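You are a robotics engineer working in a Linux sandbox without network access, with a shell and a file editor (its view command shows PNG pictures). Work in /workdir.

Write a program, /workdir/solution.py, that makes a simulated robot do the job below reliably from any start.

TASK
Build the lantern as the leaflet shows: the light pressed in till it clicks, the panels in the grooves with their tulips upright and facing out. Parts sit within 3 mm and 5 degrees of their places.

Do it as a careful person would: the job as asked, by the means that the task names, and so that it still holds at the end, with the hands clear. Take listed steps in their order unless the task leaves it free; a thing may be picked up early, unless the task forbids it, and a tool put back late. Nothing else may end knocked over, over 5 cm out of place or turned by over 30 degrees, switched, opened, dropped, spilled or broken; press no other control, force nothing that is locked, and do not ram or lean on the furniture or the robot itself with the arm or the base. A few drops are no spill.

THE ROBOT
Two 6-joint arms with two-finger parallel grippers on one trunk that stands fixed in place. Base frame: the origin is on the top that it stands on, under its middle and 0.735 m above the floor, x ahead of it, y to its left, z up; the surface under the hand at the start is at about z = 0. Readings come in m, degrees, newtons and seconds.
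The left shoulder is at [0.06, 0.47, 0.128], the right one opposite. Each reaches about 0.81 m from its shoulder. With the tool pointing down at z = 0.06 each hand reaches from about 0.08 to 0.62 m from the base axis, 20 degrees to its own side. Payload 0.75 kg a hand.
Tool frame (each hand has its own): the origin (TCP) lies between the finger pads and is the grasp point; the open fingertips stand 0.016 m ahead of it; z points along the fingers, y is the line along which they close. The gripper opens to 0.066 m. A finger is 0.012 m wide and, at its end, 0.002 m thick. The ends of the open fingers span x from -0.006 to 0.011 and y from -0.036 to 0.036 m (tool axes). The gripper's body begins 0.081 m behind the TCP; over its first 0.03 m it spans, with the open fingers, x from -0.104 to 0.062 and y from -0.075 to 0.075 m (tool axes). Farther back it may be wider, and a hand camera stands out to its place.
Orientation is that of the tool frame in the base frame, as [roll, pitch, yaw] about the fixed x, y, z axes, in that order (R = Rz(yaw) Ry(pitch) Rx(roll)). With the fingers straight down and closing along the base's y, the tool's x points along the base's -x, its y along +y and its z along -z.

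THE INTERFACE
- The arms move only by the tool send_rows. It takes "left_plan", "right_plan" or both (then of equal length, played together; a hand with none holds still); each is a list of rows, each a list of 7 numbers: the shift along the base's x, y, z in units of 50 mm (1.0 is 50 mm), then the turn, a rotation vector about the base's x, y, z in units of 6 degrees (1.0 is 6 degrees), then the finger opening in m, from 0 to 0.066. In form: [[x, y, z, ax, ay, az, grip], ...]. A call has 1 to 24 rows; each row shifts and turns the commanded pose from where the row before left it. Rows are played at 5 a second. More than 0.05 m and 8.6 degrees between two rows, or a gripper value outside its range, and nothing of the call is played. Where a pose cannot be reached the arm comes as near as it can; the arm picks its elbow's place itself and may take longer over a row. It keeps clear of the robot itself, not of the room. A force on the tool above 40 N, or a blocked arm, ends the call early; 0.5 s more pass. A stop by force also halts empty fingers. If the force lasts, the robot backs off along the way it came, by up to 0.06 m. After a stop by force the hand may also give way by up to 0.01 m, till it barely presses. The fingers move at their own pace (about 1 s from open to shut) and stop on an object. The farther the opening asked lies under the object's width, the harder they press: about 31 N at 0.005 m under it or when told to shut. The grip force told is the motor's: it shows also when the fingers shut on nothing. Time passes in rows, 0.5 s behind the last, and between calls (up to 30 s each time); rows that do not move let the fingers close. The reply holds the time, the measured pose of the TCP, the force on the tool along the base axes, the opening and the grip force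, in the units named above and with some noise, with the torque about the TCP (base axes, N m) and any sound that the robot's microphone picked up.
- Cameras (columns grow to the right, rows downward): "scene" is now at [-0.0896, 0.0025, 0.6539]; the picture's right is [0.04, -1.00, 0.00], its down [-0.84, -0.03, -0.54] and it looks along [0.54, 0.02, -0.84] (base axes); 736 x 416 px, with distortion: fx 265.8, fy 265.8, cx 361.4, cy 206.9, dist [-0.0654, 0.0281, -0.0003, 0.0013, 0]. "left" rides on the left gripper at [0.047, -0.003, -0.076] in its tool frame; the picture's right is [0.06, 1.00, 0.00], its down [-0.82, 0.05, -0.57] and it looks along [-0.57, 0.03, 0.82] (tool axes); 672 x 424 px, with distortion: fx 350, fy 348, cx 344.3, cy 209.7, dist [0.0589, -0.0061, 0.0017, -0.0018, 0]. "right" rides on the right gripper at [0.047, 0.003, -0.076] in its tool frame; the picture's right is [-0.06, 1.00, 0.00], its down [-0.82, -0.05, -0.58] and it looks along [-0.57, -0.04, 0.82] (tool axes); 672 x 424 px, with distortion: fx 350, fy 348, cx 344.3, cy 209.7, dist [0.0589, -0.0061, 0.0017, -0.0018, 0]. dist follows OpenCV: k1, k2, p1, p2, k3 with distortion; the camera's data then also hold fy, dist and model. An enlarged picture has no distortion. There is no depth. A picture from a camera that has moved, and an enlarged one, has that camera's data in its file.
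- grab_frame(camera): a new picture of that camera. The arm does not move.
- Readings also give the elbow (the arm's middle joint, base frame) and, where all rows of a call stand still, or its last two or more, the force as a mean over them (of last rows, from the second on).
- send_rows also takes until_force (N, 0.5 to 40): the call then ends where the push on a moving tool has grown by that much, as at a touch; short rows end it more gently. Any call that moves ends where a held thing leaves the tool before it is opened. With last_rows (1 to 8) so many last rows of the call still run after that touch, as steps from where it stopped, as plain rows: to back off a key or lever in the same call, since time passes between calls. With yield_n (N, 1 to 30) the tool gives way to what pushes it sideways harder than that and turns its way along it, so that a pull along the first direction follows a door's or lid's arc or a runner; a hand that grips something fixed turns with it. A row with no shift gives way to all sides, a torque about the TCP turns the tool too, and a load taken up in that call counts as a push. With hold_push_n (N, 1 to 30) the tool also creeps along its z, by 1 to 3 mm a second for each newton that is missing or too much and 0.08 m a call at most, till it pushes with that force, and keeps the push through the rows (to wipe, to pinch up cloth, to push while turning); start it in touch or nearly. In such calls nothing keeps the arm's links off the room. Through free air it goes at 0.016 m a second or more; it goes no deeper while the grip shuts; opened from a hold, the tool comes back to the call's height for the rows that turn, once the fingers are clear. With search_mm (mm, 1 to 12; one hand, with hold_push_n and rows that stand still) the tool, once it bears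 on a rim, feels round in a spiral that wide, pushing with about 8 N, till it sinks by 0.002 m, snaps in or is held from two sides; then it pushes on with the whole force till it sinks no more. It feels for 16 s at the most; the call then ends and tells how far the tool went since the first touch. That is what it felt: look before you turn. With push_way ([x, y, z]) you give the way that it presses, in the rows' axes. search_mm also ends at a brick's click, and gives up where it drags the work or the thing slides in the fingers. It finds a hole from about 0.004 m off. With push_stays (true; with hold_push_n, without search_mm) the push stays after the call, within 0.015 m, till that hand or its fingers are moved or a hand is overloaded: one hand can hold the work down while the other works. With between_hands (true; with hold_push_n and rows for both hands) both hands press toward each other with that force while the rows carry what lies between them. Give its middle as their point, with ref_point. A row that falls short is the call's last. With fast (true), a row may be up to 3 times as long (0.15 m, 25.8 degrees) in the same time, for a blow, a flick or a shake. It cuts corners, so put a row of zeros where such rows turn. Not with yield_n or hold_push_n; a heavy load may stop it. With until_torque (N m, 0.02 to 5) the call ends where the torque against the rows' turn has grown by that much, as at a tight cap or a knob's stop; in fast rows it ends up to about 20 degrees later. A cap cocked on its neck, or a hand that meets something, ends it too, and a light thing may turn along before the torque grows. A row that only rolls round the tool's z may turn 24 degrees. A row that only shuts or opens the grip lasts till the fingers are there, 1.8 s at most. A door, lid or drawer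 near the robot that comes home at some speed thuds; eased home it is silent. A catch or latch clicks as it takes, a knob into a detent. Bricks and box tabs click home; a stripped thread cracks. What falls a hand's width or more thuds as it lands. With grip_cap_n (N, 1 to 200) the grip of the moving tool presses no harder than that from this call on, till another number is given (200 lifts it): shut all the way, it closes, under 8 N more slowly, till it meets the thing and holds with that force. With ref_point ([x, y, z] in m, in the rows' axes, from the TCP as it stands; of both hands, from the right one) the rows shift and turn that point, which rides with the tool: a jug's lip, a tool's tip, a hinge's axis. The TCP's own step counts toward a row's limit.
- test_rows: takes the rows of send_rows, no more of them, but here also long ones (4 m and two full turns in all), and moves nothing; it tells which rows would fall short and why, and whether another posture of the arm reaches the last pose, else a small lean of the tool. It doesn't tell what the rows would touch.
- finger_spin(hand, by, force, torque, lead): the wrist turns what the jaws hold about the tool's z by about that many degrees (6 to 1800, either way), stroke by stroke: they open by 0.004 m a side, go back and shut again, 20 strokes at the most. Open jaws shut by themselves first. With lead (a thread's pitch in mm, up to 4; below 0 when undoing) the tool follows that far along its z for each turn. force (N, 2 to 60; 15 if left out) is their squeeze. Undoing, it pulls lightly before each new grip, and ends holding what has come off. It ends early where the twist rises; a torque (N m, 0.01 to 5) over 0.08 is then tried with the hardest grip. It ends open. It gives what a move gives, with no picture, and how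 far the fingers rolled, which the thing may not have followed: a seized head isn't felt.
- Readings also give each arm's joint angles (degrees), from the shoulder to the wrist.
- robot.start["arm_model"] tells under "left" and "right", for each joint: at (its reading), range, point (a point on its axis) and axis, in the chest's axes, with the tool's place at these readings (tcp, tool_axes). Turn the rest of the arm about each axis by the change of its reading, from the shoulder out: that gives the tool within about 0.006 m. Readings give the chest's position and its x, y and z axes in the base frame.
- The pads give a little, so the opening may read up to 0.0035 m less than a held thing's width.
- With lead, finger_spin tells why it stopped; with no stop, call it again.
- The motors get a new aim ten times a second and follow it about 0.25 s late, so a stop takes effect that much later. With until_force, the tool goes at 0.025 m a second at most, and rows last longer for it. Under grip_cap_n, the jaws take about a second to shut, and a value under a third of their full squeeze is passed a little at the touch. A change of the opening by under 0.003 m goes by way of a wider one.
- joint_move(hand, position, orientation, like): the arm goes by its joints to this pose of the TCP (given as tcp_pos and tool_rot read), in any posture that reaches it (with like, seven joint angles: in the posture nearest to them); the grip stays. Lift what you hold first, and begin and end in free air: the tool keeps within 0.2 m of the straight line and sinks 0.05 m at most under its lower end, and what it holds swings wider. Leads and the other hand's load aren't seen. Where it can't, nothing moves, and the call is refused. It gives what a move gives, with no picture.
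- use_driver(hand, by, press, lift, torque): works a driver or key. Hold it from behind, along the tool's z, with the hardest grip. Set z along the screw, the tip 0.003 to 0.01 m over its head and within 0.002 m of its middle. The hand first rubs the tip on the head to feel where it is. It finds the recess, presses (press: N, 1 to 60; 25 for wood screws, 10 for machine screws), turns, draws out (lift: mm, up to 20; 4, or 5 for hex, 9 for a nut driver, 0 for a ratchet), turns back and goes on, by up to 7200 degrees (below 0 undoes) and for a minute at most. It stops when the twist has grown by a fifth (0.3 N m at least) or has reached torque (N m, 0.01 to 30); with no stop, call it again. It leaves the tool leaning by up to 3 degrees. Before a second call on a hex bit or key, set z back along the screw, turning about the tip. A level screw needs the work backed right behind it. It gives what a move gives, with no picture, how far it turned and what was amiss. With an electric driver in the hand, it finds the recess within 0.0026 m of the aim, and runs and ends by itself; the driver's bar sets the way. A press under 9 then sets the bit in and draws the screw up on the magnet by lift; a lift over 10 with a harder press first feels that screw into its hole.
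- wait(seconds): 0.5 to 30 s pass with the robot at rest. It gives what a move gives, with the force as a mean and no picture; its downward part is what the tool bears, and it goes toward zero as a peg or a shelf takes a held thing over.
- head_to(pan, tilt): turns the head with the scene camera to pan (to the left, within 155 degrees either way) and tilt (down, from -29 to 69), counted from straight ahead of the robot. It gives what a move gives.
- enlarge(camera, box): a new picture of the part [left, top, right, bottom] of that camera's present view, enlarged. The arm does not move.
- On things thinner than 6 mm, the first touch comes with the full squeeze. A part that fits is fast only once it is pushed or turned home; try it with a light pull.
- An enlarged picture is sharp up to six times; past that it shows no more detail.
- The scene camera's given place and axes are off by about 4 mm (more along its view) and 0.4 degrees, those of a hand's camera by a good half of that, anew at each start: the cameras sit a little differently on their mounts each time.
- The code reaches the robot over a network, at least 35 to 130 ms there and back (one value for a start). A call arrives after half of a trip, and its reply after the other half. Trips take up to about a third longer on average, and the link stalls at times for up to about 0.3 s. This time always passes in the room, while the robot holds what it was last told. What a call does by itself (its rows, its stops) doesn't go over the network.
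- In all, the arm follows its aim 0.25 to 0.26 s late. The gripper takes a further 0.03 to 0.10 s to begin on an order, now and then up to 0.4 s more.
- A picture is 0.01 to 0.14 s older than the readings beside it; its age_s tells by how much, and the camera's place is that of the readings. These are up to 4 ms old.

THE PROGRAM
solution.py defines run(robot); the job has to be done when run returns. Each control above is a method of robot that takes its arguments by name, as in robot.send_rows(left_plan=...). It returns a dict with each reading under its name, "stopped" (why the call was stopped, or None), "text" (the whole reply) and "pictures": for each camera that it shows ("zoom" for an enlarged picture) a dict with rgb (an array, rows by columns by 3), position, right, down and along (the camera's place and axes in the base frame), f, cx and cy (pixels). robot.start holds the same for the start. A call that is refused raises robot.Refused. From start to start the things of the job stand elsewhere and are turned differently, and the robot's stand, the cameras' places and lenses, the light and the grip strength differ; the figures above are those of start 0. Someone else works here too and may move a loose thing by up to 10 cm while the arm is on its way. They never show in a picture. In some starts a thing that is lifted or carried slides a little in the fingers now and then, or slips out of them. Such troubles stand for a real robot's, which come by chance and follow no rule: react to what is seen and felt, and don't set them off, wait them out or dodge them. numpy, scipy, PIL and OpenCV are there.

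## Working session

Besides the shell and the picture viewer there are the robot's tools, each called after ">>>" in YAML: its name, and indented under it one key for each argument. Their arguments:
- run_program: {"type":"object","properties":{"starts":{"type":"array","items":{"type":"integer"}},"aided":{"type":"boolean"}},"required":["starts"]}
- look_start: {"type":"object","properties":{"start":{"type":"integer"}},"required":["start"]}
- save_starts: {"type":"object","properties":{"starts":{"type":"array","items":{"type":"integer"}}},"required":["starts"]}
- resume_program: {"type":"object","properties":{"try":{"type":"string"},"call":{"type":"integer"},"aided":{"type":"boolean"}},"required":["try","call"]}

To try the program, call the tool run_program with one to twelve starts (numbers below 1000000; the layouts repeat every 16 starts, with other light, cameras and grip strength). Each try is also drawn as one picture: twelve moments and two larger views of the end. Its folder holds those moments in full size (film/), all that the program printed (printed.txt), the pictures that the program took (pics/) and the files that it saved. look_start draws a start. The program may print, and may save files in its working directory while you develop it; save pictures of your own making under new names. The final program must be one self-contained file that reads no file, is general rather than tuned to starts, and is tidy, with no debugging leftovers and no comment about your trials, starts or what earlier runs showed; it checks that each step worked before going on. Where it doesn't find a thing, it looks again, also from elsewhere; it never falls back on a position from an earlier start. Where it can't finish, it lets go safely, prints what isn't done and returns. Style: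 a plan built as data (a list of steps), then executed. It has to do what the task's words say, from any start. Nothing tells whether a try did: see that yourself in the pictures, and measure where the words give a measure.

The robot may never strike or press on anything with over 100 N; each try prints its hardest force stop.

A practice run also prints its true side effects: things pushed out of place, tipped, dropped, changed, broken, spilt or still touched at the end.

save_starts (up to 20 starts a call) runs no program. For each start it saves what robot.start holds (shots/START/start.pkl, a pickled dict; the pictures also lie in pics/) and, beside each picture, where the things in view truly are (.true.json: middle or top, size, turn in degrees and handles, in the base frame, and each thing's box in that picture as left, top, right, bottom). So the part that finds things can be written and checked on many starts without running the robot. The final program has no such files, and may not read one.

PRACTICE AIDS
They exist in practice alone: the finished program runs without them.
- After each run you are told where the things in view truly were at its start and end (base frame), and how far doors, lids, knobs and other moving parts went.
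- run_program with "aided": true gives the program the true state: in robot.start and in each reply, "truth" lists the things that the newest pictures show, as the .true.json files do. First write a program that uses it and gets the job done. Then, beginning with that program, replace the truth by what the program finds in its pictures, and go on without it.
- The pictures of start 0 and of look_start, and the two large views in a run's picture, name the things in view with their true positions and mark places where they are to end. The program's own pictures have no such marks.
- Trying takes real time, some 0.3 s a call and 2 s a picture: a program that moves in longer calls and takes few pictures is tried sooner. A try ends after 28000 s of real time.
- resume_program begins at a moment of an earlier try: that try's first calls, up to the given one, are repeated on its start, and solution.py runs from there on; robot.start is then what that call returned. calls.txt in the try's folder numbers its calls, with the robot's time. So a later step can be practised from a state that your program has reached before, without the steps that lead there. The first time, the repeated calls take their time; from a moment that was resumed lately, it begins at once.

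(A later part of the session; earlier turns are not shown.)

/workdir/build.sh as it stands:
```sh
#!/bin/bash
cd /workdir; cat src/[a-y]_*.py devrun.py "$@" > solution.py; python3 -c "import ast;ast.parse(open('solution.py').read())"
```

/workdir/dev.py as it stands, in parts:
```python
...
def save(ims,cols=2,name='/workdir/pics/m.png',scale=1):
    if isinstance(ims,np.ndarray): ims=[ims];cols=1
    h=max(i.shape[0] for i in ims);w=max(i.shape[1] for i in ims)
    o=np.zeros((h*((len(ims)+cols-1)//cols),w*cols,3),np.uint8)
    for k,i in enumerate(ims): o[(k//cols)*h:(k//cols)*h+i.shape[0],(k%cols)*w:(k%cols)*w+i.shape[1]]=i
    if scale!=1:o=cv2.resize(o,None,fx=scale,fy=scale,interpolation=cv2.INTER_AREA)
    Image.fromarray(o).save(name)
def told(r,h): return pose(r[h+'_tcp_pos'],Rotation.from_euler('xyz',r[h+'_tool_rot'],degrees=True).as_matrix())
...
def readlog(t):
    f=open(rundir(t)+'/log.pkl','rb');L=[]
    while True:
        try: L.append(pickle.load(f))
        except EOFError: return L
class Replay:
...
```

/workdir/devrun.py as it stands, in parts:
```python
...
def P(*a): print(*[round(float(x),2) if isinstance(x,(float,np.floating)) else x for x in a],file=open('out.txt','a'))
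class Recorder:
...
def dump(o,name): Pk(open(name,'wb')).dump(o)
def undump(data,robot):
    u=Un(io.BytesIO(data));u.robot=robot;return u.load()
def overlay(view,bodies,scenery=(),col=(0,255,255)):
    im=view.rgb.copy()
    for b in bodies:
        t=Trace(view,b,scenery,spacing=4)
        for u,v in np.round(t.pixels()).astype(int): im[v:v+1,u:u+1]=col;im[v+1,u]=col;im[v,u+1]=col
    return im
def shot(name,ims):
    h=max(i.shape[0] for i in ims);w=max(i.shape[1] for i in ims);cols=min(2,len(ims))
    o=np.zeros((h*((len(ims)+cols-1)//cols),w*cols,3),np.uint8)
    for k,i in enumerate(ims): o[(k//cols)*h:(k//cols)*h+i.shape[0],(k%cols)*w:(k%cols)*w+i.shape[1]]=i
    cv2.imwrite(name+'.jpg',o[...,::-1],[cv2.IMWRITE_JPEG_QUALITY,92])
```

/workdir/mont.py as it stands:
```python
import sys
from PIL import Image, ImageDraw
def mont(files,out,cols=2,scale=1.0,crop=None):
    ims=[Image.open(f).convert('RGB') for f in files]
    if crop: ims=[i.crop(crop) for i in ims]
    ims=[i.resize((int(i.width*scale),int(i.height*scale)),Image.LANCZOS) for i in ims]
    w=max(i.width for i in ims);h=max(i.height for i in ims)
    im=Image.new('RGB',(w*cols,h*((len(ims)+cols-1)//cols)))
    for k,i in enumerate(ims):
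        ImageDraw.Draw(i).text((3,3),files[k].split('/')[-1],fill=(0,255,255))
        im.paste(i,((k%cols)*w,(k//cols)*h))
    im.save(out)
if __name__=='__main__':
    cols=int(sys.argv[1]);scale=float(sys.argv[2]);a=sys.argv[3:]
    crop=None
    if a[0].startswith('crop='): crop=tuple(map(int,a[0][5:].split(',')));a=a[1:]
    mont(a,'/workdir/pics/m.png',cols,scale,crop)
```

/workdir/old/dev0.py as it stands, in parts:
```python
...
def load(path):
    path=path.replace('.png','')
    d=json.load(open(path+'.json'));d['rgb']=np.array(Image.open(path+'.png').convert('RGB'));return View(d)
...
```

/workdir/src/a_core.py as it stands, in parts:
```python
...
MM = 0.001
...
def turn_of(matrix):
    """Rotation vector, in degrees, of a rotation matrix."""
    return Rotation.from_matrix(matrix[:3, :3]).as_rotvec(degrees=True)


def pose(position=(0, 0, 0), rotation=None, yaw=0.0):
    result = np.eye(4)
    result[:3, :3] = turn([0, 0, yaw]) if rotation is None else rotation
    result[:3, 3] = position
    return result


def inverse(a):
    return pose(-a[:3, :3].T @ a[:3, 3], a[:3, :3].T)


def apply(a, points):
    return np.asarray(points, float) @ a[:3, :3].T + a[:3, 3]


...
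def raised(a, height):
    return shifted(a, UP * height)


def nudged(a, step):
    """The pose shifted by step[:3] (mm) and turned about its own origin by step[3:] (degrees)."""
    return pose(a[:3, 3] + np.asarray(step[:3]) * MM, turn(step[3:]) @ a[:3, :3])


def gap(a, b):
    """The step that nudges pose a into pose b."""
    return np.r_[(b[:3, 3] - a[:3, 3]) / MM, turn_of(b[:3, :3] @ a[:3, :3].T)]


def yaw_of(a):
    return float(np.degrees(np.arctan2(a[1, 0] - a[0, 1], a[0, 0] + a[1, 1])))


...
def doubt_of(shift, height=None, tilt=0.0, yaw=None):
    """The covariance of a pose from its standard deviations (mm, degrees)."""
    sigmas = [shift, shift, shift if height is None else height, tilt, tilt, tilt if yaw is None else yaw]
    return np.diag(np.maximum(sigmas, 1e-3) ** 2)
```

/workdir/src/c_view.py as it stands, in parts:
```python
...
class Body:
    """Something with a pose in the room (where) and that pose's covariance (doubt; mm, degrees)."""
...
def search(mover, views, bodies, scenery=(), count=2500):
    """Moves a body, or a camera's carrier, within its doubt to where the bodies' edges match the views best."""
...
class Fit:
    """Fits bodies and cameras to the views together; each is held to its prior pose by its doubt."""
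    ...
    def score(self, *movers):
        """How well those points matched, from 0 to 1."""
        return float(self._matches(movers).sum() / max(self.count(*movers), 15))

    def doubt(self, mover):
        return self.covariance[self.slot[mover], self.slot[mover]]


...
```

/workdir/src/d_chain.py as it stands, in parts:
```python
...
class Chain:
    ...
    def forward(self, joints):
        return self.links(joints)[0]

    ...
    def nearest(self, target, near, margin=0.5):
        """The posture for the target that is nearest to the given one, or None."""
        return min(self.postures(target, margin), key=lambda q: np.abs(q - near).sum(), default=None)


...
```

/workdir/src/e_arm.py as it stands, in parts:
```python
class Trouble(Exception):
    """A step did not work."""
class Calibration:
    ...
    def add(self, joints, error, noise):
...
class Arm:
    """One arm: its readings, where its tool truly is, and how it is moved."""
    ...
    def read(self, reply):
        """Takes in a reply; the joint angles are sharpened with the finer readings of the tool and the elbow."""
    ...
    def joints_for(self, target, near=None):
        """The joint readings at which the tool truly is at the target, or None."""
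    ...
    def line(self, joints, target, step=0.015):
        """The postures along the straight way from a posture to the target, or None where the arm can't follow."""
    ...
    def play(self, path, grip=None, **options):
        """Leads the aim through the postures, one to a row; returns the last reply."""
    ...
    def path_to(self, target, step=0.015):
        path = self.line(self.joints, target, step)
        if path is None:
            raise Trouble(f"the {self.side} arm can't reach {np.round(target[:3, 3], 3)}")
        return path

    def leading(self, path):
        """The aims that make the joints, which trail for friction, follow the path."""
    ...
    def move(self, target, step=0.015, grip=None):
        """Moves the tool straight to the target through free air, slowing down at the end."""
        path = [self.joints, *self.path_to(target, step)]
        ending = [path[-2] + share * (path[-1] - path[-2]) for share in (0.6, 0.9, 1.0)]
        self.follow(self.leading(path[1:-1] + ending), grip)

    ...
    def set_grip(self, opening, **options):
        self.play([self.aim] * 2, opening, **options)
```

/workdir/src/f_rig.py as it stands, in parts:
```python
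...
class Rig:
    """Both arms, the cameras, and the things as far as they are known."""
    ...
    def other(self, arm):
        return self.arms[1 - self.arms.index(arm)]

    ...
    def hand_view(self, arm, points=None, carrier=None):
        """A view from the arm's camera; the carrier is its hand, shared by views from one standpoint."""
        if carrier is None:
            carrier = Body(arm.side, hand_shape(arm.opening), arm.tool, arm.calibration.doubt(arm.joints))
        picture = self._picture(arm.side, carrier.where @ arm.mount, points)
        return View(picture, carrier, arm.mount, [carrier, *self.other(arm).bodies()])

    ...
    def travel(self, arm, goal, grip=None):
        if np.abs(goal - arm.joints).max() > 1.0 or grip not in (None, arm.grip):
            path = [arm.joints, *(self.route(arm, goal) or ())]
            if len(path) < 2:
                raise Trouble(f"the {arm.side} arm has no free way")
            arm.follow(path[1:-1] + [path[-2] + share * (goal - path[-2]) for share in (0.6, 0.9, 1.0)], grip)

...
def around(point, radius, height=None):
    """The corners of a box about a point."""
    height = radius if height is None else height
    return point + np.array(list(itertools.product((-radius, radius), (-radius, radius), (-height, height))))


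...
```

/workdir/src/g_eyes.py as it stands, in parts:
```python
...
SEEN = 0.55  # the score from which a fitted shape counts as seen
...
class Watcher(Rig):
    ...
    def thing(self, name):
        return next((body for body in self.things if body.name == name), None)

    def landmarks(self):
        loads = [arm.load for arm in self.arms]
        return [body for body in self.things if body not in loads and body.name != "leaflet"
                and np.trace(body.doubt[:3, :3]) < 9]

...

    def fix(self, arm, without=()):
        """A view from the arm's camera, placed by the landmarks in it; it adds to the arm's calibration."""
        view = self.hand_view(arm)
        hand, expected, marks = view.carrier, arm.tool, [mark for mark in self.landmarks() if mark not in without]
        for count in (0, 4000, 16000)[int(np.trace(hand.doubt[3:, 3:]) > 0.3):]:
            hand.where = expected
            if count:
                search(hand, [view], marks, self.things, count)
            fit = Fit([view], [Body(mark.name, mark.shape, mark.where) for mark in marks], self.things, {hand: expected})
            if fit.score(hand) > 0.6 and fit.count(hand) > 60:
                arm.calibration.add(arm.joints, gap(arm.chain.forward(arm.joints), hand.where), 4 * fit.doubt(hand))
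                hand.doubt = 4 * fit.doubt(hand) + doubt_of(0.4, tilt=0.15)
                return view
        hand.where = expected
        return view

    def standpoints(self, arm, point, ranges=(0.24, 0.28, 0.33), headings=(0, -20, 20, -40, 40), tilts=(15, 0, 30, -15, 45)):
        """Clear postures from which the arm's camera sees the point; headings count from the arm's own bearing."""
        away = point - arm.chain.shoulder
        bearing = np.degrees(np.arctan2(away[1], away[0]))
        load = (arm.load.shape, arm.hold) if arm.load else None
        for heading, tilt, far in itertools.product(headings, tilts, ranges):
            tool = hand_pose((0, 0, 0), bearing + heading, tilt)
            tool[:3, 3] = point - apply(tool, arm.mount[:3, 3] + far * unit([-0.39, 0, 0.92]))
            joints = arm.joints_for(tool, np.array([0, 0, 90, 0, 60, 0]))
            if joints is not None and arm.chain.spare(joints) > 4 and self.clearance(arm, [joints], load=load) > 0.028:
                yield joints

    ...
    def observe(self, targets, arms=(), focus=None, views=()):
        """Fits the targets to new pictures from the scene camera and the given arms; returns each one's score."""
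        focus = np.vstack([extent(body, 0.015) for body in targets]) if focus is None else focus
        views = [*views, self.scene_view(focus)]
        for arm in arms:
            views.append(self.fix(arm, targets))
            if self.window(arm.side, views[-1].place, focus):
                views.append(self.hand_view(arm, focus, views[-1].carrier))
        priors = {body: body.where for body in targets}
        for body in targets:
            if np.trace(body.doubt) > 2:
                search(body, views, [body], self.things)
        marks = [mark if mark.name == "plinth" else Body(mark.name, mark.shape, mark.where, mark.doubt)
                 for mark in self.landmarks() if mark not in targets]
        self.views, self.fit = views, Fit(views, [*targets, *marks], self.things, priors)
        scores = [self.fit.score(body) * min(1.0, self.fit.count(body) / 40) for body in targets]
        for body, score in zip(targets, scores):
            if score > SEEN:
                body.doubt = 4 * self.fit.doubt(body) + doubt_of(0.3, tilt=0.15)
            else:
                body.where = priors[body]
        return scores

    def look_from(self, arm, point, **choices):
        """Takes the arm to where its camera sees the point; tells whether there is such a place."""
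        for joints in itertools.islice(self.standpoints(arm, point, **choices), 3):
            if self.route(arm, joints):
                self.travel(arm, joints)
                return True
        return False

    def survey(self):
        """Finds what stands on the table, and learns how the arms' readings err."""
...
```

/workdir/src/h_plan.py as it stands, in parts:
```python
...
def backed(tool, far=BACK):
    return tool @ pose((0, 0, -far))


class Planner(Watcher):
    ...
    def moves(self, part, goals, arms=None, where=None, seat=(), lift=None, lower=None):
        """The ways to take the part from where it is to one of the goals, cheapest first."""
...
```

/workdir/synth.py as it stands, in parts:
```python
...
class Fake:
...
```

```bash
cd /workdir && python3 - <<'EOF'
s=open('/workdir/src/g_eyes.py').read()
a=s.index('    def fix(');b=s.index('    def standpoints')
s=s[:a]+'''    def fix(self, arm, without=None):
        """A view from the arm's camera, placed by the landmarks in it (but for those that are left out)."""
        view = self.hand_view(arm)
        hand, marks = view.carrier, [mark for mark in self.landmarks() if mark not in (without or ())]
        best = (-1.0, None, None)
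        for count in (0, 4000, 16000)[int(np.trace(hand.doubt[3:, 3:]) > 0.5):]:
            hand.where = arm.tool
            if count:
                search(hand, [view], marks, self.things, count)
            fit = Fit([view], [Body(mark.name, mark.shape, mark.where) for mark in marks], self.things, {hand: arm.tool})
            best = max(best, (fit.score(hand), hand.where, fit), key=lambda item: item[0])
            if best[0] > 0.68 or fit.count(hand) < 30:
                break
        hand.where = best[1] if best[0] > SEEN and best[2].count(hand) >= 30 else arm.tool
        if without is None:
            self.learn(arm, hand, best[2])
        return view

    @staticmethod
    def learn(arm, hand, fit):
        """Adds to the arm's calibration what the pictures of a fit, apart from the prior, tell about its hand."""
        if fit.score(hand) > SEEN and fit.count(hand) > 50:
            known = np.linalg.inv(fit.doubt(hand))
            noise = np.linalg.inv(known - np.linalg.inv(hand.doubt) + 1e-3 * np.eye(6))
            seen = nudged(arm.tool, noise @ known @ gap(arm.tool, hand.where))
            arm.calibration.add(arm.joints, gap(arm.chain.forward(arm.joints), seen), 3 * noise)
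            hand.doubt = 4 * fit.doubt(hand) + doubt_of(0.4, tilt=0.15)

'''+s[b:]
s=s.replace('''        for arm in arms:
            views.append(self.fix(arm, targets))
''','''        priors, hands = {body: body.where for body in targets}, []
        for arm in arms:
            views.append(self.fix(arm, targets))
            hands.append(views[-1].carrier)
            priors[hands[-1]] = arm.tool
''').replace('''        priors = {body: body.where for body in targets}
        for body in targets:
            if np''','''        for body in targets:
            if np''')
s=s.replace('''                body.where = priors[body]
''','''                body.where = priors[body]
        for arm, hand in zip(arms, hands):
            self.learn(arm, hand, self.fit)
        for arm in self.arms:
            if arm.load in targets:
                arm.hold = inverse(arm.tool) @ arm.load.where
''')
open('/workdir/src/g_eyes.py','w').write(s)
EOF
cat > src/i_work.py <<'EOF'

# ---------------------------------------------------------------- handling the parts
class Builder(Planner):
    def take(self, part, move):
        arm, handling = move.arm, HANDLING[part.name]
        self.travel(arm, arm.line(move.start, backed(part.where @ move.grip))[-1], handling.opening)
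        part.doubt = part.doubt + doubt_of(0.7, tilt=0.4)
        if self.observe([part], [arm])[0] < SEEN:
            raise Trouble(f"the {part.name} is no longer where it was")
        target = part.where @ move.grip
        arm.move(backed(target, 0.03))
        arm.move(target, 0.008)
        arm.settle(target, tolerance=0.7)
        arm.set_grip(0.0)
        if not -5 * MM < arm.opening - handling.width < 2.5 * MM:
            raise Trouble(f"the fingers missed the {part.name}")
        arm.load, arm.hold = part, inverse(arm.tool) @ part.where
        arm.move(raised(arm.tool, handling.lift), 0.005)

EOF
cat >> devrun.py <<'EOF'
def spy(cls):
    obs=cls.observe
    def observe(s,targets,arms=(),focus=None,views=()):
        w=[b.where for b in targets];t=[a.tool for a in arms];t0=time.process_time();r=obs(s,targets,arms,focus,views)
        P('  obs',s.robot.n,*[f'{b.name} {x:.2f} {gap(v,b.where).round(1)}' for b,v,x in zip(targets,w,r)],*[f'{a.side[0]}{gap(x,a.tool).round(1)}' for a,x in zip(arms,t)],'%.1fs'%(time.process_time()-t0))
        if type(s.robot).__name__=='Recorder':
            ims=[]
            for v in s.views:
                v2=copy.copy(v);v2.rgb=overlay(v,[b for b in s.landmarks() if b not in targets],s.things,(255,0,255));ims.append(overlay(v2,targets,s.things))
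            shot('o%03d'%s.robot.n,ims)
        return r
    cls.observe=observe
    st=Arm.settle
    def settle(s,target,point=(0,0,0),*a,**k):
        e=lambda:((apply(s.tool,point)-apply(target,point))/MM).round(1);e0=e();n=s.rig.robot.n;r=st(s,target,point,*a,**k)
        P('  settle',n,e0,'->',e(),gap(target,s.tool)[3:].round(1),s.rig.robot.n-n);return r
    Arm.settle=settle
spy(Watcher)
def wrapped(robot): return Recorder(robot) if type(robot).__name__!='Replay' else robot
def check(rig): dump(rig,f'state_{rig.robot.n}.pkl');P('state',rig.robot.n)
def resumed(robot):
    robot=wrapped(robot);rig=undump(zlib.decompress(base64.b64decode(STATE)),robot)
    if type(robot).__name__=='Recorder': robot.n=CALL
    return rig
EOF
cat > res.sh <<'EOF'
#!/bin/bash
# res.sh try call extra.py
cd /workdir; python3 - "$1" "$2" > state_tmp.py <<'PY'
import sys,zlib,base64,glob
d=sorted(glob.glob(f'/workdir/runs/{sys.argv[1]}*'))[0]
print('STATE=%r\nCALL=%s'%(base64.b64encode(zlib.compress(open(f'{d}/state_{sys.argv[2]}.pkl','rb').read())),sys.argv[2]))
PY
shift; shift; ./build.sh state_tmp.py "$@"
EOF
chmod +x res.sh
cat > e1.py <<'EOF'
def run(robot):
    rig=Builder(wrapped(robot));rig.survey();check(rig)
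    for b in rig.things: P(b.name,b.where[:3,3]/MM,turn_of(b.where))
    pl=rig.thing('plinth');part=rig.thing('light')
    m=next(rig.moves(part,[pl.where@pose((0,0,-.01),yaw=y) for y in ROUND],seat=[pl]));arm=m.arm;ob=rig.other(arm)
    rig.take(part,m);P('opening',arm.opening)
    part.doubt=doubt_of(2,tilt=2,yaw=0);rig.observe([part],[arm])
    rig.travel(arm,arm.joints_for(raised(m.goal,.03)@inverse(arm.hold),m.end))
    P(rig.look_from(ob,pl.where[:3,3],tilts=(40,30,50)))
    part.doubt=doubt_of(2,tilt=2,yaw=0);rig.observe([part],[arm,ob],around(pl.where[:3,3],.07,.03))
    check(rig)
EOF
./build.sh e1.py
```

```text
(no output)
```

>>> run_program:
  starts: [0]
  aided: true

```text
start 0: the program ran to its end; ended at 124 s after 58 calls; force stops 0; side effects: ln light is still touched; picture: runs/011_start0/film.png
truly, at the start (base frame, m): lantern plinth middle [0.316, -0.075, 0.014], turned -90.0 degrees; grooved post middle [0.261, 0.301, 0.089], turned 0.0 degrees; tulip panel middle [0.264, -0.295, 0.073], turned -90.0 degrees; grooved post middle [0.261, 0.237, 0.089], turned 0.0 degrees; tulip panel middle [0.334, -0.295, 0.073], turned -90.0 degrees; grooved post middle [0.261, 0.173, 0.089], turned -180.0 degrees; tulip panel middle [0.404, -0.295, 0.073], turned -90.0 degrees; grooved post middle [0.261, 0.109, 0.089], turned -90.0 degrees; tulip panel middle [0.474, -0.295, 0.073], turned -90.0 degrees; top frame middle [0.411, 0.205, 0.026], turned -90.0 degrees; lantern lid middle [0.515, -0.477, 0.027], turned -18.0 degrees; puck light middle [0.235, -0.401, 0.023], turned 140.0 degrees; post board middle [0.366, 0.205, 0.013], turned -90.0 degrees; panel board middle [0.366, -0.355, 0.013], turned -90.0 degrees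; lantern leaflet middle [0.629, -0.024, 0.133], turned -89.0 degrees
truly, at the end (base frame, m): lantern plinth middle [0.316, -0.075, 0.014], turned -90.0 degrees; grooved post middle [0.261, 0.301, 0.089], turned 0.0 degrees; tulip panel middle [0.264, -0.295, 0.073], turned -90.0 degrees; grooved post middle [0.261, 0.237, 0.089], turned 0.0 degrees; tulip panel middle [0.334, -0.295, 0.073], turned -90.0 degrees; grooved post middle [0.261, 0.173, 0.089], turned -180.0 degrees; tulip panel middle [0.404, -0.295, 0.073], turned -90.0 degrees; grooved post middle [0.261, 0.109, 0.089], turned -90.0 degrees; tulip panel middle [0.474, -0.295, 0.073], turned -90.0 degrees; top frame middle [0.411, 0.205, 0.026], turned -90.0 degrees; lantern lid middle [0.515, -0.477, 0.027], turned -18.0 degrees; puck light middle [0.316, -0.078, 0.062], turned 170.0 degrees; panel board middle [0.366, -0.355, 0.013], turned -90.0 degrees; post board middle [0.366, 0.205, 0.013], turned -90.0 degrees; lantern leaflet middle [0.629, -0.024, 0.133], turned -89.0 degrees
```

```bash
cd /workdir && cat runs/011_start0/out.txt; ls runs/011_start0/ | tr '\n' ' '; python3 mont.py 1 0.9 $(ls runs/011_start0/o*.jpg | tail -1)
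```

```text
  obs 15 frame 0.93 [ 0.1 -0.1 -0.2  0.1 -0.2 -0.1] 0.3s
  obs 16 lid 0.81 [-1.7  1.3  2.   1.3  0.4  1.1] 0.3s
  obs 17 light 0.93 [-0.3 -0.   0.1  0.3  0.2  0. ] 0.2s
  obs 26 post 0.80 [-0.3 -0.3  0.2  0.   0.  -0.3] post 0.77 [-0.1 -0.1  0.1  0.   0.  -0. ] post 0.87 [ 0.1  0.  -0.  -0.   0.  -0.7] post 0.88 [ 0.3  0.3 -0.   0.1  0.  -0.5] 0.6s
  obs 27 post 0.89 [-0.2 -0.1  0.3 -0.   0.   0.1] post 0.89 [-0.1 -0.1  0.  -0.   0.1  0.3] post 0.87 [ 0.   0.  -0.1  0.   0.  -0.1] post 0.88 [ 0.1  0.1 -0.1  0.   0.  -0. ] 0.4s
  obs 36 panel 0.91 [ 0.4 -0.2 -0.1  0.  -0.5  0. ] panel 0.84 [-0.  -0.2 -0.   0.  -0.2  0.1] panel 0.86 [-0.  -0.2  0.   0.1 -0.2 -0.1] panel 0.88 [-0.  -0.6  0.2  0.  -0.2 -0. ] 0.7s
  obs 37 panel 0.93 [ 0.2 -0.2  0.1 -0.  -0.  -0. ] panel 0.84 [-0.   0.  -0.   0.1  0.   0. ] panel 0.86 [-0.   0.1 -0.1  0.1  0.   0. ] panel 0.89 [ 0.1  0.   0.5 -0.  -0.2  0. ] 0.5s
state 37
leaflet [509.65 -24.39  -4.3 ] [0.03 0.12 3.  ]
plinth [310.03 -70.25  27.93] [0.01 0.02 0.07]
post board [359.75 210.58   0.01] [-0.   -0.    0.24]
panel board [ 360.17 -350.01   -0.01] [-0.    0.01  0.23]
frame [404.74 210.17  20.91] [ 0.1  -0.02  0.12]
lid [ 513.78 -477.53    9.4 ] [ -1.64  10.19 -17.25]
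light [ 230.59 -398.29    7.48] [-0.15  0.    0.  ]
post [254.71 113.74  25.51] [ -0.01   0.04 -89.98]
post [254.68 178.    25.18] [  -0.11   -0.03 -179.46]
post [254.73 242.2   24.88] [-0.01  0.07 -0.55]
post [254.75 306.49  24.88] [ 0.07  0.04 -0.28]
panel [ 255.55 -290.79    8.95] [-0.02  2.53  0.18]
panel [ 324.92 -290.31    8.94] [0.11 2.87 0.29]
panel [ 394.91 -289.94    8.93] [0.23 2.88 0.19]
panel [ 465.01 -290.2     9.72] [0.01 2.63 0.19]
  obs 43 light 0.80 [ 0.3  2.2  3.2  0.4 -0.2  0. ] r[-1.9 -0.1  1.5  0.1 -0.   0.1] 0.8s
  settle 45 [-1.9 -2.1  6. ] -> [ 0.  -0.5 -0.3] [ 0.3 -0.3 -0.1] 1
opening 0.05
  obs 50 light 0.84 [-1.6 -0.5  0.2 -0.5  0.1  0. ] r[-0.9  0.1  0.2  0.  -0.   0.1] 0.5s
True
  obs 58 light 0.88 [ 1.3 -0.2 -0.6  0.4  0.4 -0. ] r[ 0.7 -0.3 -0.5  0.   0.3  0. ] l[-1.6 -0.5  0.5  0.2 -0.1 -0.1] 1.1s
state 58
calls.txt film film.png log.pkl o015.jpg o016.jpg o017.jpg o026.jpg o027.jpg o036.jpg o037.jpg o043.jpg o050.jpg o058.jpg out.txt pics printed.txt solution.py state_37.pkl state_58.pkl 
```

View /workdir/pics/m.png

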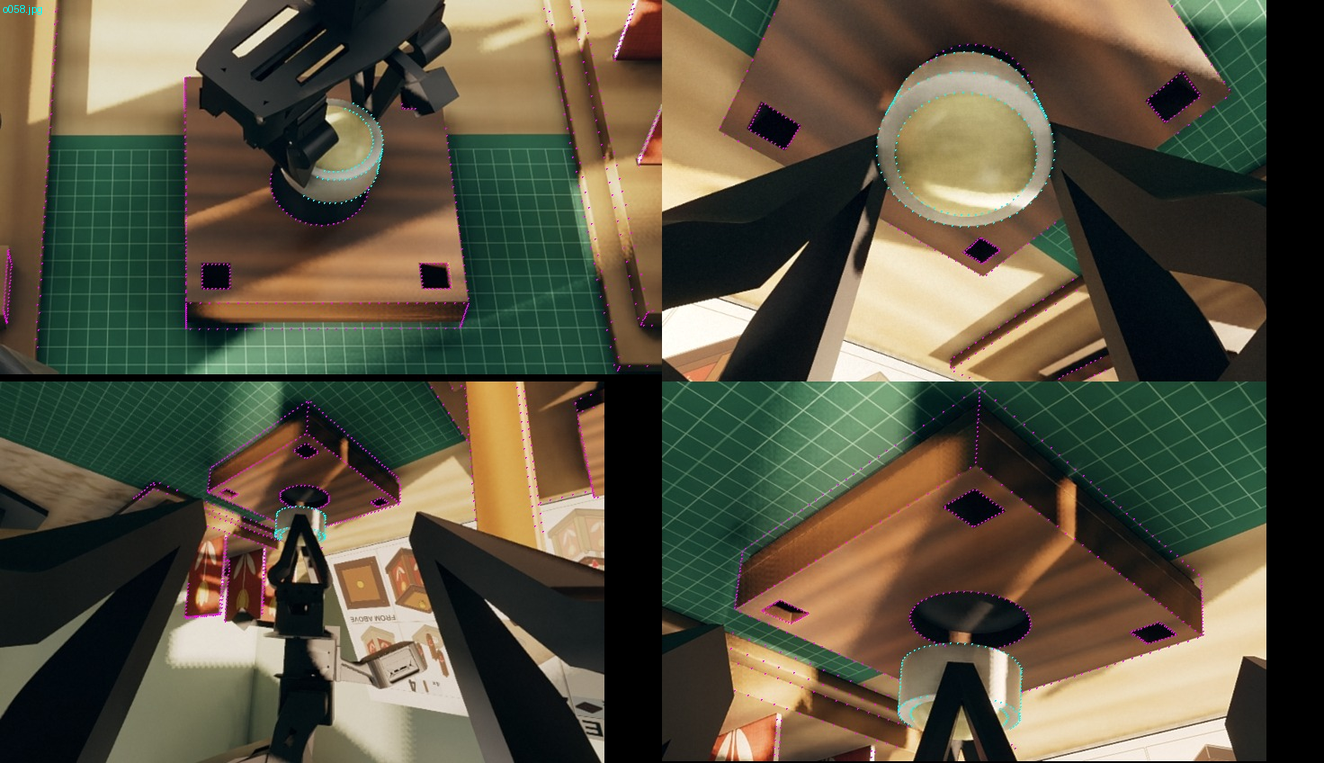

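```bash
cd /workdir && cat > e2.py <<'EOF'
def run(robot):
    rig=resumed(robot);pl=rig.thing('plinth');part=rig.thing('light');arm=rig.arms[1];ob=rig.arms[0]
    goal=pose(pl.where[:3,3],yaw=yaw_of(part.where))
    at=lambda z:raised(goal,z*MM)@inverse(arm.hold)
    rel=lambda:gap(goal,part.where).round(1)
    arm.move(at(4),.005);arm.settle(at(4),arm.hold[:3,3],.3)
    rig.observe([part],[arm,ob],around(pl.where[:3,3],.07,.03));P(rel())
    arm.settle(at(3),arm.hold[:3,3],.3)
    for z in(0,-2,-4,-6,-8,-10):
        r=arm.play(arm.leading(arm.path_to(at(z),.002)));P(z,rel(),arm.force,r['stopped'],rig.heard)
    part.doubt=doubt_of(1,tilt=1,yaw=0);rig.observe([part],[arm,ob],around(pl.where[:3,3],.07,.03));P(rel())
    arm.set_grip(.06);T=arm.tool;arm.move(raised(T,.03));arm.load=None
    part.doubt=doubt_of(1,tilt=1,yaw=0);rig.observe([part],[arm,ob],around(pl.where[:3,3],.07,.03));P(rel())
    check(rig)
    arm.set_grip(.043)
    for z in range(16,-16,-3):
        r=arm.play(arm.leading(arm.path_to(raised(T,z*MM),.003)));P(z,gap(T,arm.tool).round(1),arm.force,r['stopped'],rig.heard)
        if rig.heard or r['stopped']: P(r['text'][-500:]);break
    arm.move(raised(T,.04))
    part.doubt=doubt_of(1,3,tilt=1,yaw=0);rig.observe([part],[arm,ob],around(pl.where[:3,3],.07,.03));P(rel())
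    check(rig)
EOF
./res.sh 011 58 e2.py
```

```text
(no output)
```

>>> resume_program:
  try: "011_start0"
  call: 58

```text
start 0: the program ran to its end; ended at 161 s after 43 calls; force stops 0; side effects: none; picture: runs/012_start0/film.png
truly, at the start (base frame, m): lantern plinth middle [0.316, -0.075, 0.014], turned -90.0 degrees; grooved post middle [0.261, 0.301, 0.089], turned 0.0 degrees; tulip panel middle [0.264, -0.295, 0.073], turned -90.0 degrees; grooved post middle [0.261, 0.237, 0.089], turned 0.0 degrees; tulip panel middle [0.334, -0.295, 0.073], turned -90.0 degrees; grooved post middle [0.261, 0.173, 0.089], turned -180.0 degrees; tulip panel middle [0.404, -0.295, 0.073], turned -90.0 degrees; grooved post middle [0.261, 0.109, 0.089], turned -90.0 degrees; tulip panel middle [0.474, -0.295, 0.073], turned -90.0 degrees; top frame middle [0.411, 0.205, 0.026], turned -90.0 degrees; lantern lid middle [0.515, -0.477, 0.027], turned -18.0 degrees; puck light middle [0.235, -0.401, 0.023], turned 140.0 degrees; post board middle [0.366, 0.205, 0.013], turned -90.0 degrees; panel board middle [0.366, -0.355, 0.013], turned -90.0 degrees; lantern leaflet middle [0.629, -0.024, 0.133], turned -89.0 degrees
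truly, at the end (base frame, m): lantern plinth middle [0.316, -0.075, 0.014], turned -90.0 degrees; grooved post middle [0.261, 0.301, 0.089], turned 0.0 degrees; tulip panel middle [0.264, -0.295, 0.073], turned -90.0 degrees; grooved post middle [0.261, 0.237, 0.089], turned 0.0 degrees; tulip panel middle [0.334, -0.295, 0.073], turned -90.0 degrees; grooved post middle [0.261, 0.173, 0.089], turned -180.0 degrees; tulip panel middle [0.404, -0.295, 0.073], turned -90.0 degrees; grooved post middle [0.261, 0.109, 0.089], turned -90.0 degrees; tulip panel middle [0.474, -0.295, 0.073], turned -90.0 degrees; top frame middle [0.411, 0.205, 0.026], turned -90.0 degrees; lantern lid middle [0.515, -0.477, 0.027], turned -18.0 degrees; puck light middle [0.316, -0.075, 0.035], turned 170.0 degrees; post board middle [0.366, 0.205, 0.013], turned -90.0 degrees; panel board middle [0.366, -0.355, 0.013], turned -90.0 degrees; lantern leaflet middle [0.629, -0.024, 0.133], turned -89.0 degrees
```

```bash
cd /workdir && cat runs/012_start0/out.txt
```

```text
  settle 59 [-1.  -3.9 -2.2] -> [ 1.7 -1.2  1.3] [-0.2 -0.1 -0.1] 5
  obs 68 light 0.89 [ 0.2  0.2 -0.  -0.1 -0.   0. ] r[0.1 0.1 0.1 0.  0.1 0. ] l[-0.3 -0.1 -0.1  0.  -0.   0. ] 0.7s
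[ 1.9 -1.   5.3 -0.3 -0.1 -0.1]
  settle 68 [ 1.9 -1.   2.3] -> [-3.1 -0.7 -2.4] [ 0.2  0.7 -0.4] 5
0 [-3.1 -0.8  0.5  0.3  0.8 -0.3] [-0.8 -0.2  5.3] None 
-2 [-3.  -0.7  0.4  0.3  0.8 -0.3] [0.4 1.1 9.1] None 
-4 [-2.1 -0.1  0.   0.8  0.6 -0.3] [ 2.   1.5 10.2] None 
-6 [-1.9  0.  -0.2  1.   0.8 -0.4] [ 0.9  1.1 12.3] None 
-8 [-1.4  0.3 -0.8  1.2  0.5 -0.4] [-3.1 -3.4 12.2] None 
-10 [-1.   0.5 -0.9  1.4  0.3 -0.2] [-1.4 -1.9 13.4] None 
  obs 83 light 0.86 [ 0.6 -0.4 -1.5 -1.4  2.   0. ] r[ 0.4 -0.  -0.6 -0.  -0.1 -0. ] l[-0.1 -0.1  0.1  0.  -0.   0. ] 1.3s
[-0.4  0.2 -2.4 -0.1  2.3 -0.2]
  obs 89 light 0.31 [0. 0. 0. 0. 0. 0.] r[-0.1  0.   0.1  0.   0.   0. ] l[-0.  -0.   0.1  0.   0.  -0. ] 1.2s
[-5.1 -5.3 12.6 -1.6  3.5 -0.1]
state 89
16 [-2.6 -3.3 18.3  0.   0.8 -0.2] [-1.5 -1.8  9.7] None 
13 [-1.9 -2.8 17.2  0.4  0.8 -0.2] [-3.7 -7.1  8.9] None 
10 [-1.6 -2.5 16.8  0.6  0.6 -0.3] [-1.9 -3.7 12.7] None 
7 [-1.6 -2.6 16.5  0.7  0.6 -0.3] [-1.4 -4.1 17.6] None 
4 [-1.8 -2.6 16.3  0.6  0.3 -0.3] [-4.8 -7.9 17.9] None 
1 [-1.9 -2.7 16.   0.8  0.2 -0.2] [-2.5 -4.2 24.2] None heard: snap
3125, -0.0762, 0.0626]
right_tool_rot: [175.0, 0.8, -133.7]
right_force: [-2.5, -4.2, 24.2]
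right_torque: [-0.84, -0.14, -0.12]
right_opening: 0.0436
right_gripper_force: 1.5
right_joint angles: [55.3, 25.6, 0.0, 86.1, 5.2, 66.8, 6.9]
right_elbow: [0.1639, -0.3189, 0.3731]
right joints allow a turn about the tool's z of: [160.0, -180.0]
chest position: [-0.0001, -0.0002, 0.1278]
chest axes: [[1.0, 0.0, 0.0003], [0.0, 1.0, -0.0001], [-0.0003, 0.0001, 1.0]]
head pan, tilt: [-0.1, 55.0]
heard: snap
  obs 101 light 0.33 [0. 0. 0. 0. 0. 0.] r[-0.1  0.   0.1  0.  -0.  -0. ] l[-0.1 -0.   0.   0.  -0.   0. ] 1.1s
[-5.1 -5.3 12.6 -1.6  3.5 -0.1]
state 101
```

```bash
cd /workdir && cat > rep.py <<'EOF'
# replay a run's own solution.py offline: ns,R=load('012'); patch; ns['run'](R)
import dev,os
def load(t,current=False):
    R=dev.Replay(t);ns={'__name__':'sol'};src=open(R.d+'/solution.py').read()
    exec(compile(src,R.d+'/solution.py','exec'),ns);ns['P']=lambda *a:None;ns['check']=lambda rig:None
    return ns,R
EOF
python3 - <<'EOF'
from rep import *
import numpy as np
ns,R=load('012');A=ns['Arm'];pl=A.play
def play(s,path,*a,**k):
    q0=s.joints;a0=s.aim;r=pl(s,path,*a,**k)
    if R.n<17: print(R.n,'lead0',a0-q0,'daim',s.aim-a0,'moved',s.joints-q0,'lead',s.aim-s.joints)
    return r
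A.play=play;ns['run'](R)
EOF
```

```text
1 lead0 [ 0.31  0.65 -0.87 -0.57  0.09  0.24] daim [ 0.64  1.57  1.57 -0.76 -2.51  1.17] moved [ 0.26  1.45  1.41 -0.42 -2.46  0.3 ] lead [ 0.68  0.77 -0.71 -0.92  0.05  1.11]
2 lead0 [ 0.68  0.77 -0.71 -0.92  0.05  1.11] daim [ 0.5   0.22 -0.84 -0.8   0.22  0.86] moved [ 0.32  0.17 -0.06 -0.59  0.2   0.82] lead [ 0.87  0.81 -1.49 -1.12  0.07  1.14]
3 lead0 [ 0.87  0.81 -1.49 -1.12  0.07  1.14] daim [ 0.19  0.04 -0.78 -0.21 -0.03  0.03] moved [ 0.38  0.04 -0.6  -0.49 -0.09  0.27] lead [ 0.68  0.81 -1.67 -0.84  0.12  0.9 ]
4 lead0 [ 0.68  0.81 -1.67 -0.84  0.12  0.9 ] daim [-1.   -0.41 -0.18  1.19  0.07 -1.29] moved [-0.31 -0.01 -0.09  0.97 -0.2  -0.69] lead [-0.01  0.41 -1.76 -0.62  0.39  0.3 ]
5 lead0 [-0.01  0.41 -1.76 -0.62  0.39  0.3 ] daim [ 0.26 -0.21 -0.09 -0.69  0.27  0.45] moved [-0.02  0.   -0.02 -0.31  0.01  0.  ] lead [ 0.27  0.2  -1.84 -0.99  0.65  0.75]
6 lead0 [ 0.27  0.2  -1.84 -0.99  0.65  0.75] daim [ 0.14 -0.1  -0.07 -0.38  0.26  0.45] moved [-0.01  0.   -0.34 -0.6   0.68  0.52] lead [ 0.43  0.1  -1.57 -0.77  0.23  0.68]
11 lead0 [ 0.43  0.1  -1.57 -0.77  0.23  0.68] daim [ 0.13 -0.05  2.15  1.14 -0.97 -0.96] moved [ 0.   -0.18  1.34  0.72 -1.48 -0.38] lead [ 0.55  0.23 -0.76 -0.35  0.75  0.11]
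12 lead0 [ 0.55  0.23 -0.76 -0.35  0.75  0.11] daim [ 0.13  0.28 -0.87 -0.43  0.83  0.3 ] moved [-0.01 -0.   -0.09  0.25  1.05 -0.06] lead [ 0.69  0.51 -1.55 -1.02  0.52  0.47]
13 lead0 [ 0.69  0.51 -1.55 -1.02  0.52  0.47] daim [ 0.14  0.18 -0.79 -0.67 -0.83  0.32] moved [ 0.06  0.   -0.73 -0.65 -0.37 -0.01] lead [ 0.77  0.69 -1.6  -1.05  0.06  0.8 ]
14 lead0 [ 0.77  0.69 -1.6  -1.05  0.06  0.8 ] daim [ 0.08  0.18 -0.05  0.52  0.17  0.33] moved [ 0.27  0.15 -0.29  0.    0.18  0.14] lead [ 0.57  0.72 -1.37 -0.52  0.04  0.99]
15 lead0 [ 0.57  0.72 -1.37 -0.52  0.04  0.99] daim [-0.9   0.03  1.71  0.26 -0.17  0.19] moved [-0.28 -0.05  0.88  0.78 -0.39  0.15] lead [-0.05  0.8  -0.54 -1.04  0.27  1.03]
16 lead0 [-0.05  0.8  -0.54 -1.04  0.27  1.03] daim [ 0.35  0.05 -0.05  0.12 -0.52 -0.82] moved [-0.05 -0.02  0.04  0.11 -0.05 -0.15] lead [ 0.36  0.87 -0.63 -1.03 -0.21  0.35]
```

```bash
cd /workdir && python3 - <<'EOF'
from rep import *
import numpy as np
ns,R=load('011');A=ns['Arm'];pl=A.play
def play(s,path,*a,**k):
    q0=s.joints;a0=s.aim;r=pl(s,path,*a,**k)
    print(R.n,s.side[0],'lead0',a0-q0,'moved',(s.joints-q0).round(0),'lead',s.aim-s.joints,dev.gap(s.chain.forward(s.joints),s.chain.forward(s.aim)).round(1))
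    return r
A.play=play;ns['run'](R)
EOF
```

```text
1 l lead0 [0. 0. 0. 0. 0. 0.] moved [ -3. -10.  11.  -0.  -1.  -3.] lead [-0.36 -0.53  0.7  -0.04 -0.37 -0.42] [ 0.4  3.1 -0.3 -0.1 -0.2 -0.1]
2 l lead0 [-0.36 -0.53  0.7  -0.04 -0.37 -0.42] moved [-43. -22.   1.   1.   8. -47.] lead [ 0.46 -0.93  1.66 -1.06 -1.05 -0.12] [-1.9  1.7 -4.   0.9 -0.4 -0.1]
3 r lead0 [-0.01 -0.    0.04  0.03 -0.01 -0.05] moved [ -3. -10.  12.   0.  -3.  -3.] lead [-0.29 -0.58  0.35 -0.13  0.05 -0.57] [-0.2 -3.4  1.7  0.1 -0.2  0.3]
4 r lead0 [-0.29 -0.58  0.35 -0.13  0.05 -0.57] moved [-43. -20.   3.   1.   5. -48.] lead [ 1.27 -0.72  1.12 -1.41 -0.57  0.69] [-2.3  0.7 -2.5 -1.1 -0.3 -0.1]
19 l lead0 [ 0.57 -0.86  1.52 -1.07 -1.14 -0.02] moved [ 67.  15.  16. -12. -31.  47.] lead [ 0.3   0.94  0.   -0.09 -0.18  0.51] [-0.8 -2.7 -5.8  0.6  0.2  0.2]
21 l lead0 [ 0.3   0.94  0.   -0.09 -0.18  0.51] moved [ -7.  26. -24.  10.  -4. -50.] lead [ 0.2   0.42 -0.81 -1.24 -0.57  0.69] [ 4.4 -3.8  1.8 -0.4 -1.4  0.3]
23 l lead0 [ 0.2   0.42 -0.81 -1.24 -0.57  0.69] moved [-21. -52.  39.  -0.  12.  -0.] lead [ 0.73 -0.4   1.27 -1.22 -0.96  1.26] [-0.   1.6 -5.1  0.6 -0.7  0.6]
25 l lead0 [ 0.73 -0.4   1.27 -1.22 -0.96  1.26] moved [-40.  10. -30.   2.  23.   2.] lead [ 0.87 -0.12  0.6  -1.26 -0.6   1.2 ] [ 1.   0.3 -2.3  0.9 -0.2  0.9]
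29 r lead0 [ 1.48 -0.44  0.83 -1.53 -0.52  0.87] moved [ 63.  -3.  33. -14. -27.  55.] lead [ 0.13  0.34  0.38 -0.03 -0.6   0.12] [-0.   1.4 -3.4 -0.1  0.   0.1]
31 r lead0 [ 0.13  0.34  0.38 -0.03 -0.6   0.12] moved [-12.  18.  -9.  18. -14. -62.] lead [ 0.07  0.77 -0.9  -0.78 -0.58  0.02] [ 5.5  4.1  0.6  0.1 -1.   0.2]
33 r lead0 [ 0.07  0.77 -0.9  -0.78 -0.58  0.02] moved [-39. -44.  16.   2.  27.  -5.] lead [ 2.09 -0.15  1.08 -1.71 -0.97  2.02] [ 0.3 -0.5 -5.8 -1.1 -0.1 -0.4]
35 r lead0 [ 2.09 -0.15  1.08 -1.71 -0.97  2.02] moved [-11.  27. -39.  -6.  14.  12.] lead [ 0.86  0.16  0.16 -1.51 -0.34  1.07] [ 1.8 -1.2 -1.4 -1.1 -0.1 -0.9]
40 r lead0 [ 0.86  0.16  0.16 -1.51 -0.34  1.07] moved [ 14.  -3.  59.   4. -44.   0.] lead [ 0.93  1.55  0.36 -1.26 -1.21  1.25] [ 0.6 -0.8 -7.  -1.3  0.4  0.2]
44 r lead0 [ 0.93  1.55  0.36 -1.26 -1.21  1.25] moved [-0.  2.  1. -0. -2.  0.] lead [ 1.24  1.95  0.2  -1.   -1.65  1.51] [ 1.6  1.5 -7.6 -1.1  0.3  0.1]
45 r lead0 [ 1.24  1.95  0.2  -1.   -1.65  1.51] moved [-0.  5.  3.  0. -8. -1.] lead [ 1.53  1.98  0.49 -1.17 -2.15  2.3 ] [-0.1  1.6 -8.8 -1.1  0.1 -0.1]
46 r lead0 [ 1.53  1.98  0.49 -1.17 -2.15  2.3 ] moved [ 1.  1.  1. -1. -2.  2.] lead [ 1.84  2.25  0.18 -1.38 -1.71  2.66] [-0.4  2.3 -8.5 -1.3  0.4  0. ]
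47 r lead0 [ 1.84  2.25  0.18 -1.38 -1.71  2.66] moved [ 0.  0.  0. -0. -0.  0.] lead [ 1.83  2.12  0.14 -1.32 -1.6   2.59] [-0.4  2.5 -7.9 -1.3  0.4  0. ]
48 r lead0 [ 1.83  2.12  0.14 -1.32 -1.6   2.59] moved [-1. -7. -3.  1. 10. -1.] lead [ 1.09  1.09 -0.67 -0.91 -1.27  1.41] [ 6.5  2.9 -0.8 -0.5 -1.   0.1]
52 r lead0 [ 1.09  1.09 -0.67 -0.91 -1.27  1.41] moved [ 37.  50. -63.  -0.  12.   8.] lead [ 0.27  0.77 -0.71 -0.52  0.06  0.22] [ 1.1  2.5 -2.9 -0.4 -0.3  0.2]
54 l lead0 [ 0.98 -0.42  1.23 -1.07 -0.81  0.98] moved [ 82.  16.  36. -43. -65.  66.] lead [ 0.53  1.28 -0.54 -0.79  0.58  1.47] [-1.2 -2.9 -4.9  0.5 -0.1  0.6]
```

```bash
cd /workdir && cat > e2.py <<'EOF'
def run(robot):
    rig=resumed(robot);R=rig.robot
    def go(step,n=1): R.send_rows(right_plan=[[*(np.array(step)/[50,50,50,6,6,6]).tolist(),0.0]]*n)
    go([0,0,10,0,0,0],4)
    for _ in range(3): R.wait(seconds=.5)
    for _ in range(3): go(np.zeros(6))
    for k in range(6):
        e=np.eye(6)[k]*(.8 if k<3 else .25)
        for s in [1]*10+[-1]*14+[0,0]: go(s*e)
    g=np.random.default_rng(0);c=np.zeros(6)
    for _ in range(60):
        d=g.normal(size=6)*[1.5,1.5,2,.3,.3,.3]-.2*c;c+=d;go(d)
EOF
./res.sh 011 58 e2.py
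```

```text
(no output)
```

>>> resume_program:
  try: "011_start0"
  call: 58

```text
start 0: the program ran to its end; ended at 300 s after 223 calls; force stops 0; side effects: ln light is still touched; picture: runs/013_start0/film.png
truly, at the start (base frame, m): lantern plinth middle [0.316, -0.075, 0.014], turned -90.0 degrees; grooved post middle [0.261, 0.301, 0.089], turned 0.0 degrees; tulip panel middle [0.264, -0.295, 0.073], turned -90.0 degrees; grooved post middle [0.261, 0.237, 0.089], turned 0.0 degrees; tulip panel middle [0.334, -0.295, 0.073], turned -90.0 degrees; grooved post middle [0.261, 0.173, 0.089], turned -180.0 degrees; tulip panel middle [0.404, -0.295, 0.073], turned -90.0 degrees; grooved post middle [0.261, 0.109, 0.089], turned -90.0 degrees; tulip panel middle [0.474, -0.295, 0.073], turned -90.0 degrees; top frame middle [0.411, 0.205, 0.026], turned -90.0 degrees; lantern lid middle [0.515, -0.477, 0.027], turned -18.0 degrees; puck light middle [0.235, -0.401, 0.023], turned 140.0 degrees; post board middle [0.366, 0.205, 0.013], turned -90.0 degrees; panel board middle [0.366, -0.355, 0.013], turned -90.0 degrees; lantern leaflet middle [0.629, -0.024, 0.133], turned -89.0 degrees
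truly, at the end (base frame, m): lantern plinth middle [0.316, -0.075, 0.014], turned -90.0 degrees; grooved post middle [0.261, 0.301, 0.089], turned 0.0 degrees; tulip panel middle [0.264, -0.295, 0.073], turned -90.0 degrees; grooved post middle [0.261, 0.237, 0.089], turned 0.0 degrees; tulip panel middle [0.334, -0.295, 0.073], turned -90.0 degrees; grooved post middle [0.261, 0.173, 0.089], turned -180.0 degrees; tulip panel middle [0.404, -0.295, 0.073], turned -90.0 degrees; grooved post middle [0.261, 0.109, 0.089], turned -90.0 degrees; tulip panel middle [0.474, -0.295, 0.073], turned -90.0 degrees; top frame middle [0.411, 0.205, 0.026], turned -90.0 degrees; lantern lid middle [0.515, -0.477, 0.027], turned -18.0 degrees; puck light middle [0.317, -0.082, 0.092], turned 168.0 degrees; post board middle [0.366, 0.205, 0.013], turned -90.0 degrees; panel board middle [0.366, -0.355, 0.013], turned -90.0 degrees; lantern leaflet middle [0.629, -0.024, 0.133], turned -89.0 degrees
```

```bash
cd /workdir && cat > plot.py <<'EOF'
import numpy as np,cv2
COL=[(220,0,0),(0,150,0),(0,0,230),(200,120,0),(160,0,160),(0,160,160)]
def plot(series,w=1300,h=150,label='',grid=None):
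    im=np.full((h,w,3),255,np.uint8);lo=min(np.min(s) for s in series);hi=max(np.max(s) for s in series)+1e-9
    Y=lambda v:h-5-(v-lo)/(hi-lo)*(h-10)
    if grid:
        for g in np.arange(np.ceil(lo/grid)*grid,hi,grid): cv2.line(im,(0,int(Y(g))),(w,int(Y(g))),(225,225,225))
    for s,c in zip(series,COL):
        p=np.c_[np.linspace(5,w-5,len(s)),Y(np.array(s))].round().astype(np.int32);cv2.polylines(im,[p],False,c,1,cv2.LINE_AA)
        for q in p: cv2.circle(im,tuple(q),1,c,-1)
    cv2.putText(im,f'{label} {lo:.2f}..{hi:.2f}',(3,12),0,.4,(0,0,0));im[-1]=0;return im
EOF
cat > t10.py <<'EOF'
from dev import *
from plot import *
from synth import Fake
rig=Rig(Fake(0));arm=rig.arms[1];L=readlog('013');Q=[];A=[];X=[];C=[]
arm.read(L[0][2]);T0=cmd=arm.chain.forward(arm.joints)
for n,kw,r in L[1:]:
    for row in kw.get('right_plan',[]): cmd=nudged(cmd,np.array(row[:6])*[50,50,50,6,6,6])
    arm.read(r);Q.append(arm.joints);A.append(arm.chain.nearest(cmd,arm.joints));X.append(gap(T0,told(r,'right')));C.append(gap(T0,cmd))
Q,A,X,C=map(np.array,(Q,A,X,C))
if __name__=='__main__': save([plot([A[:,k],Q[:,k]],label=f'q{k+1}',grid=.5) for k in range(6)],1)
EOF
python3 t10.py
```

```text
(no output)
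```

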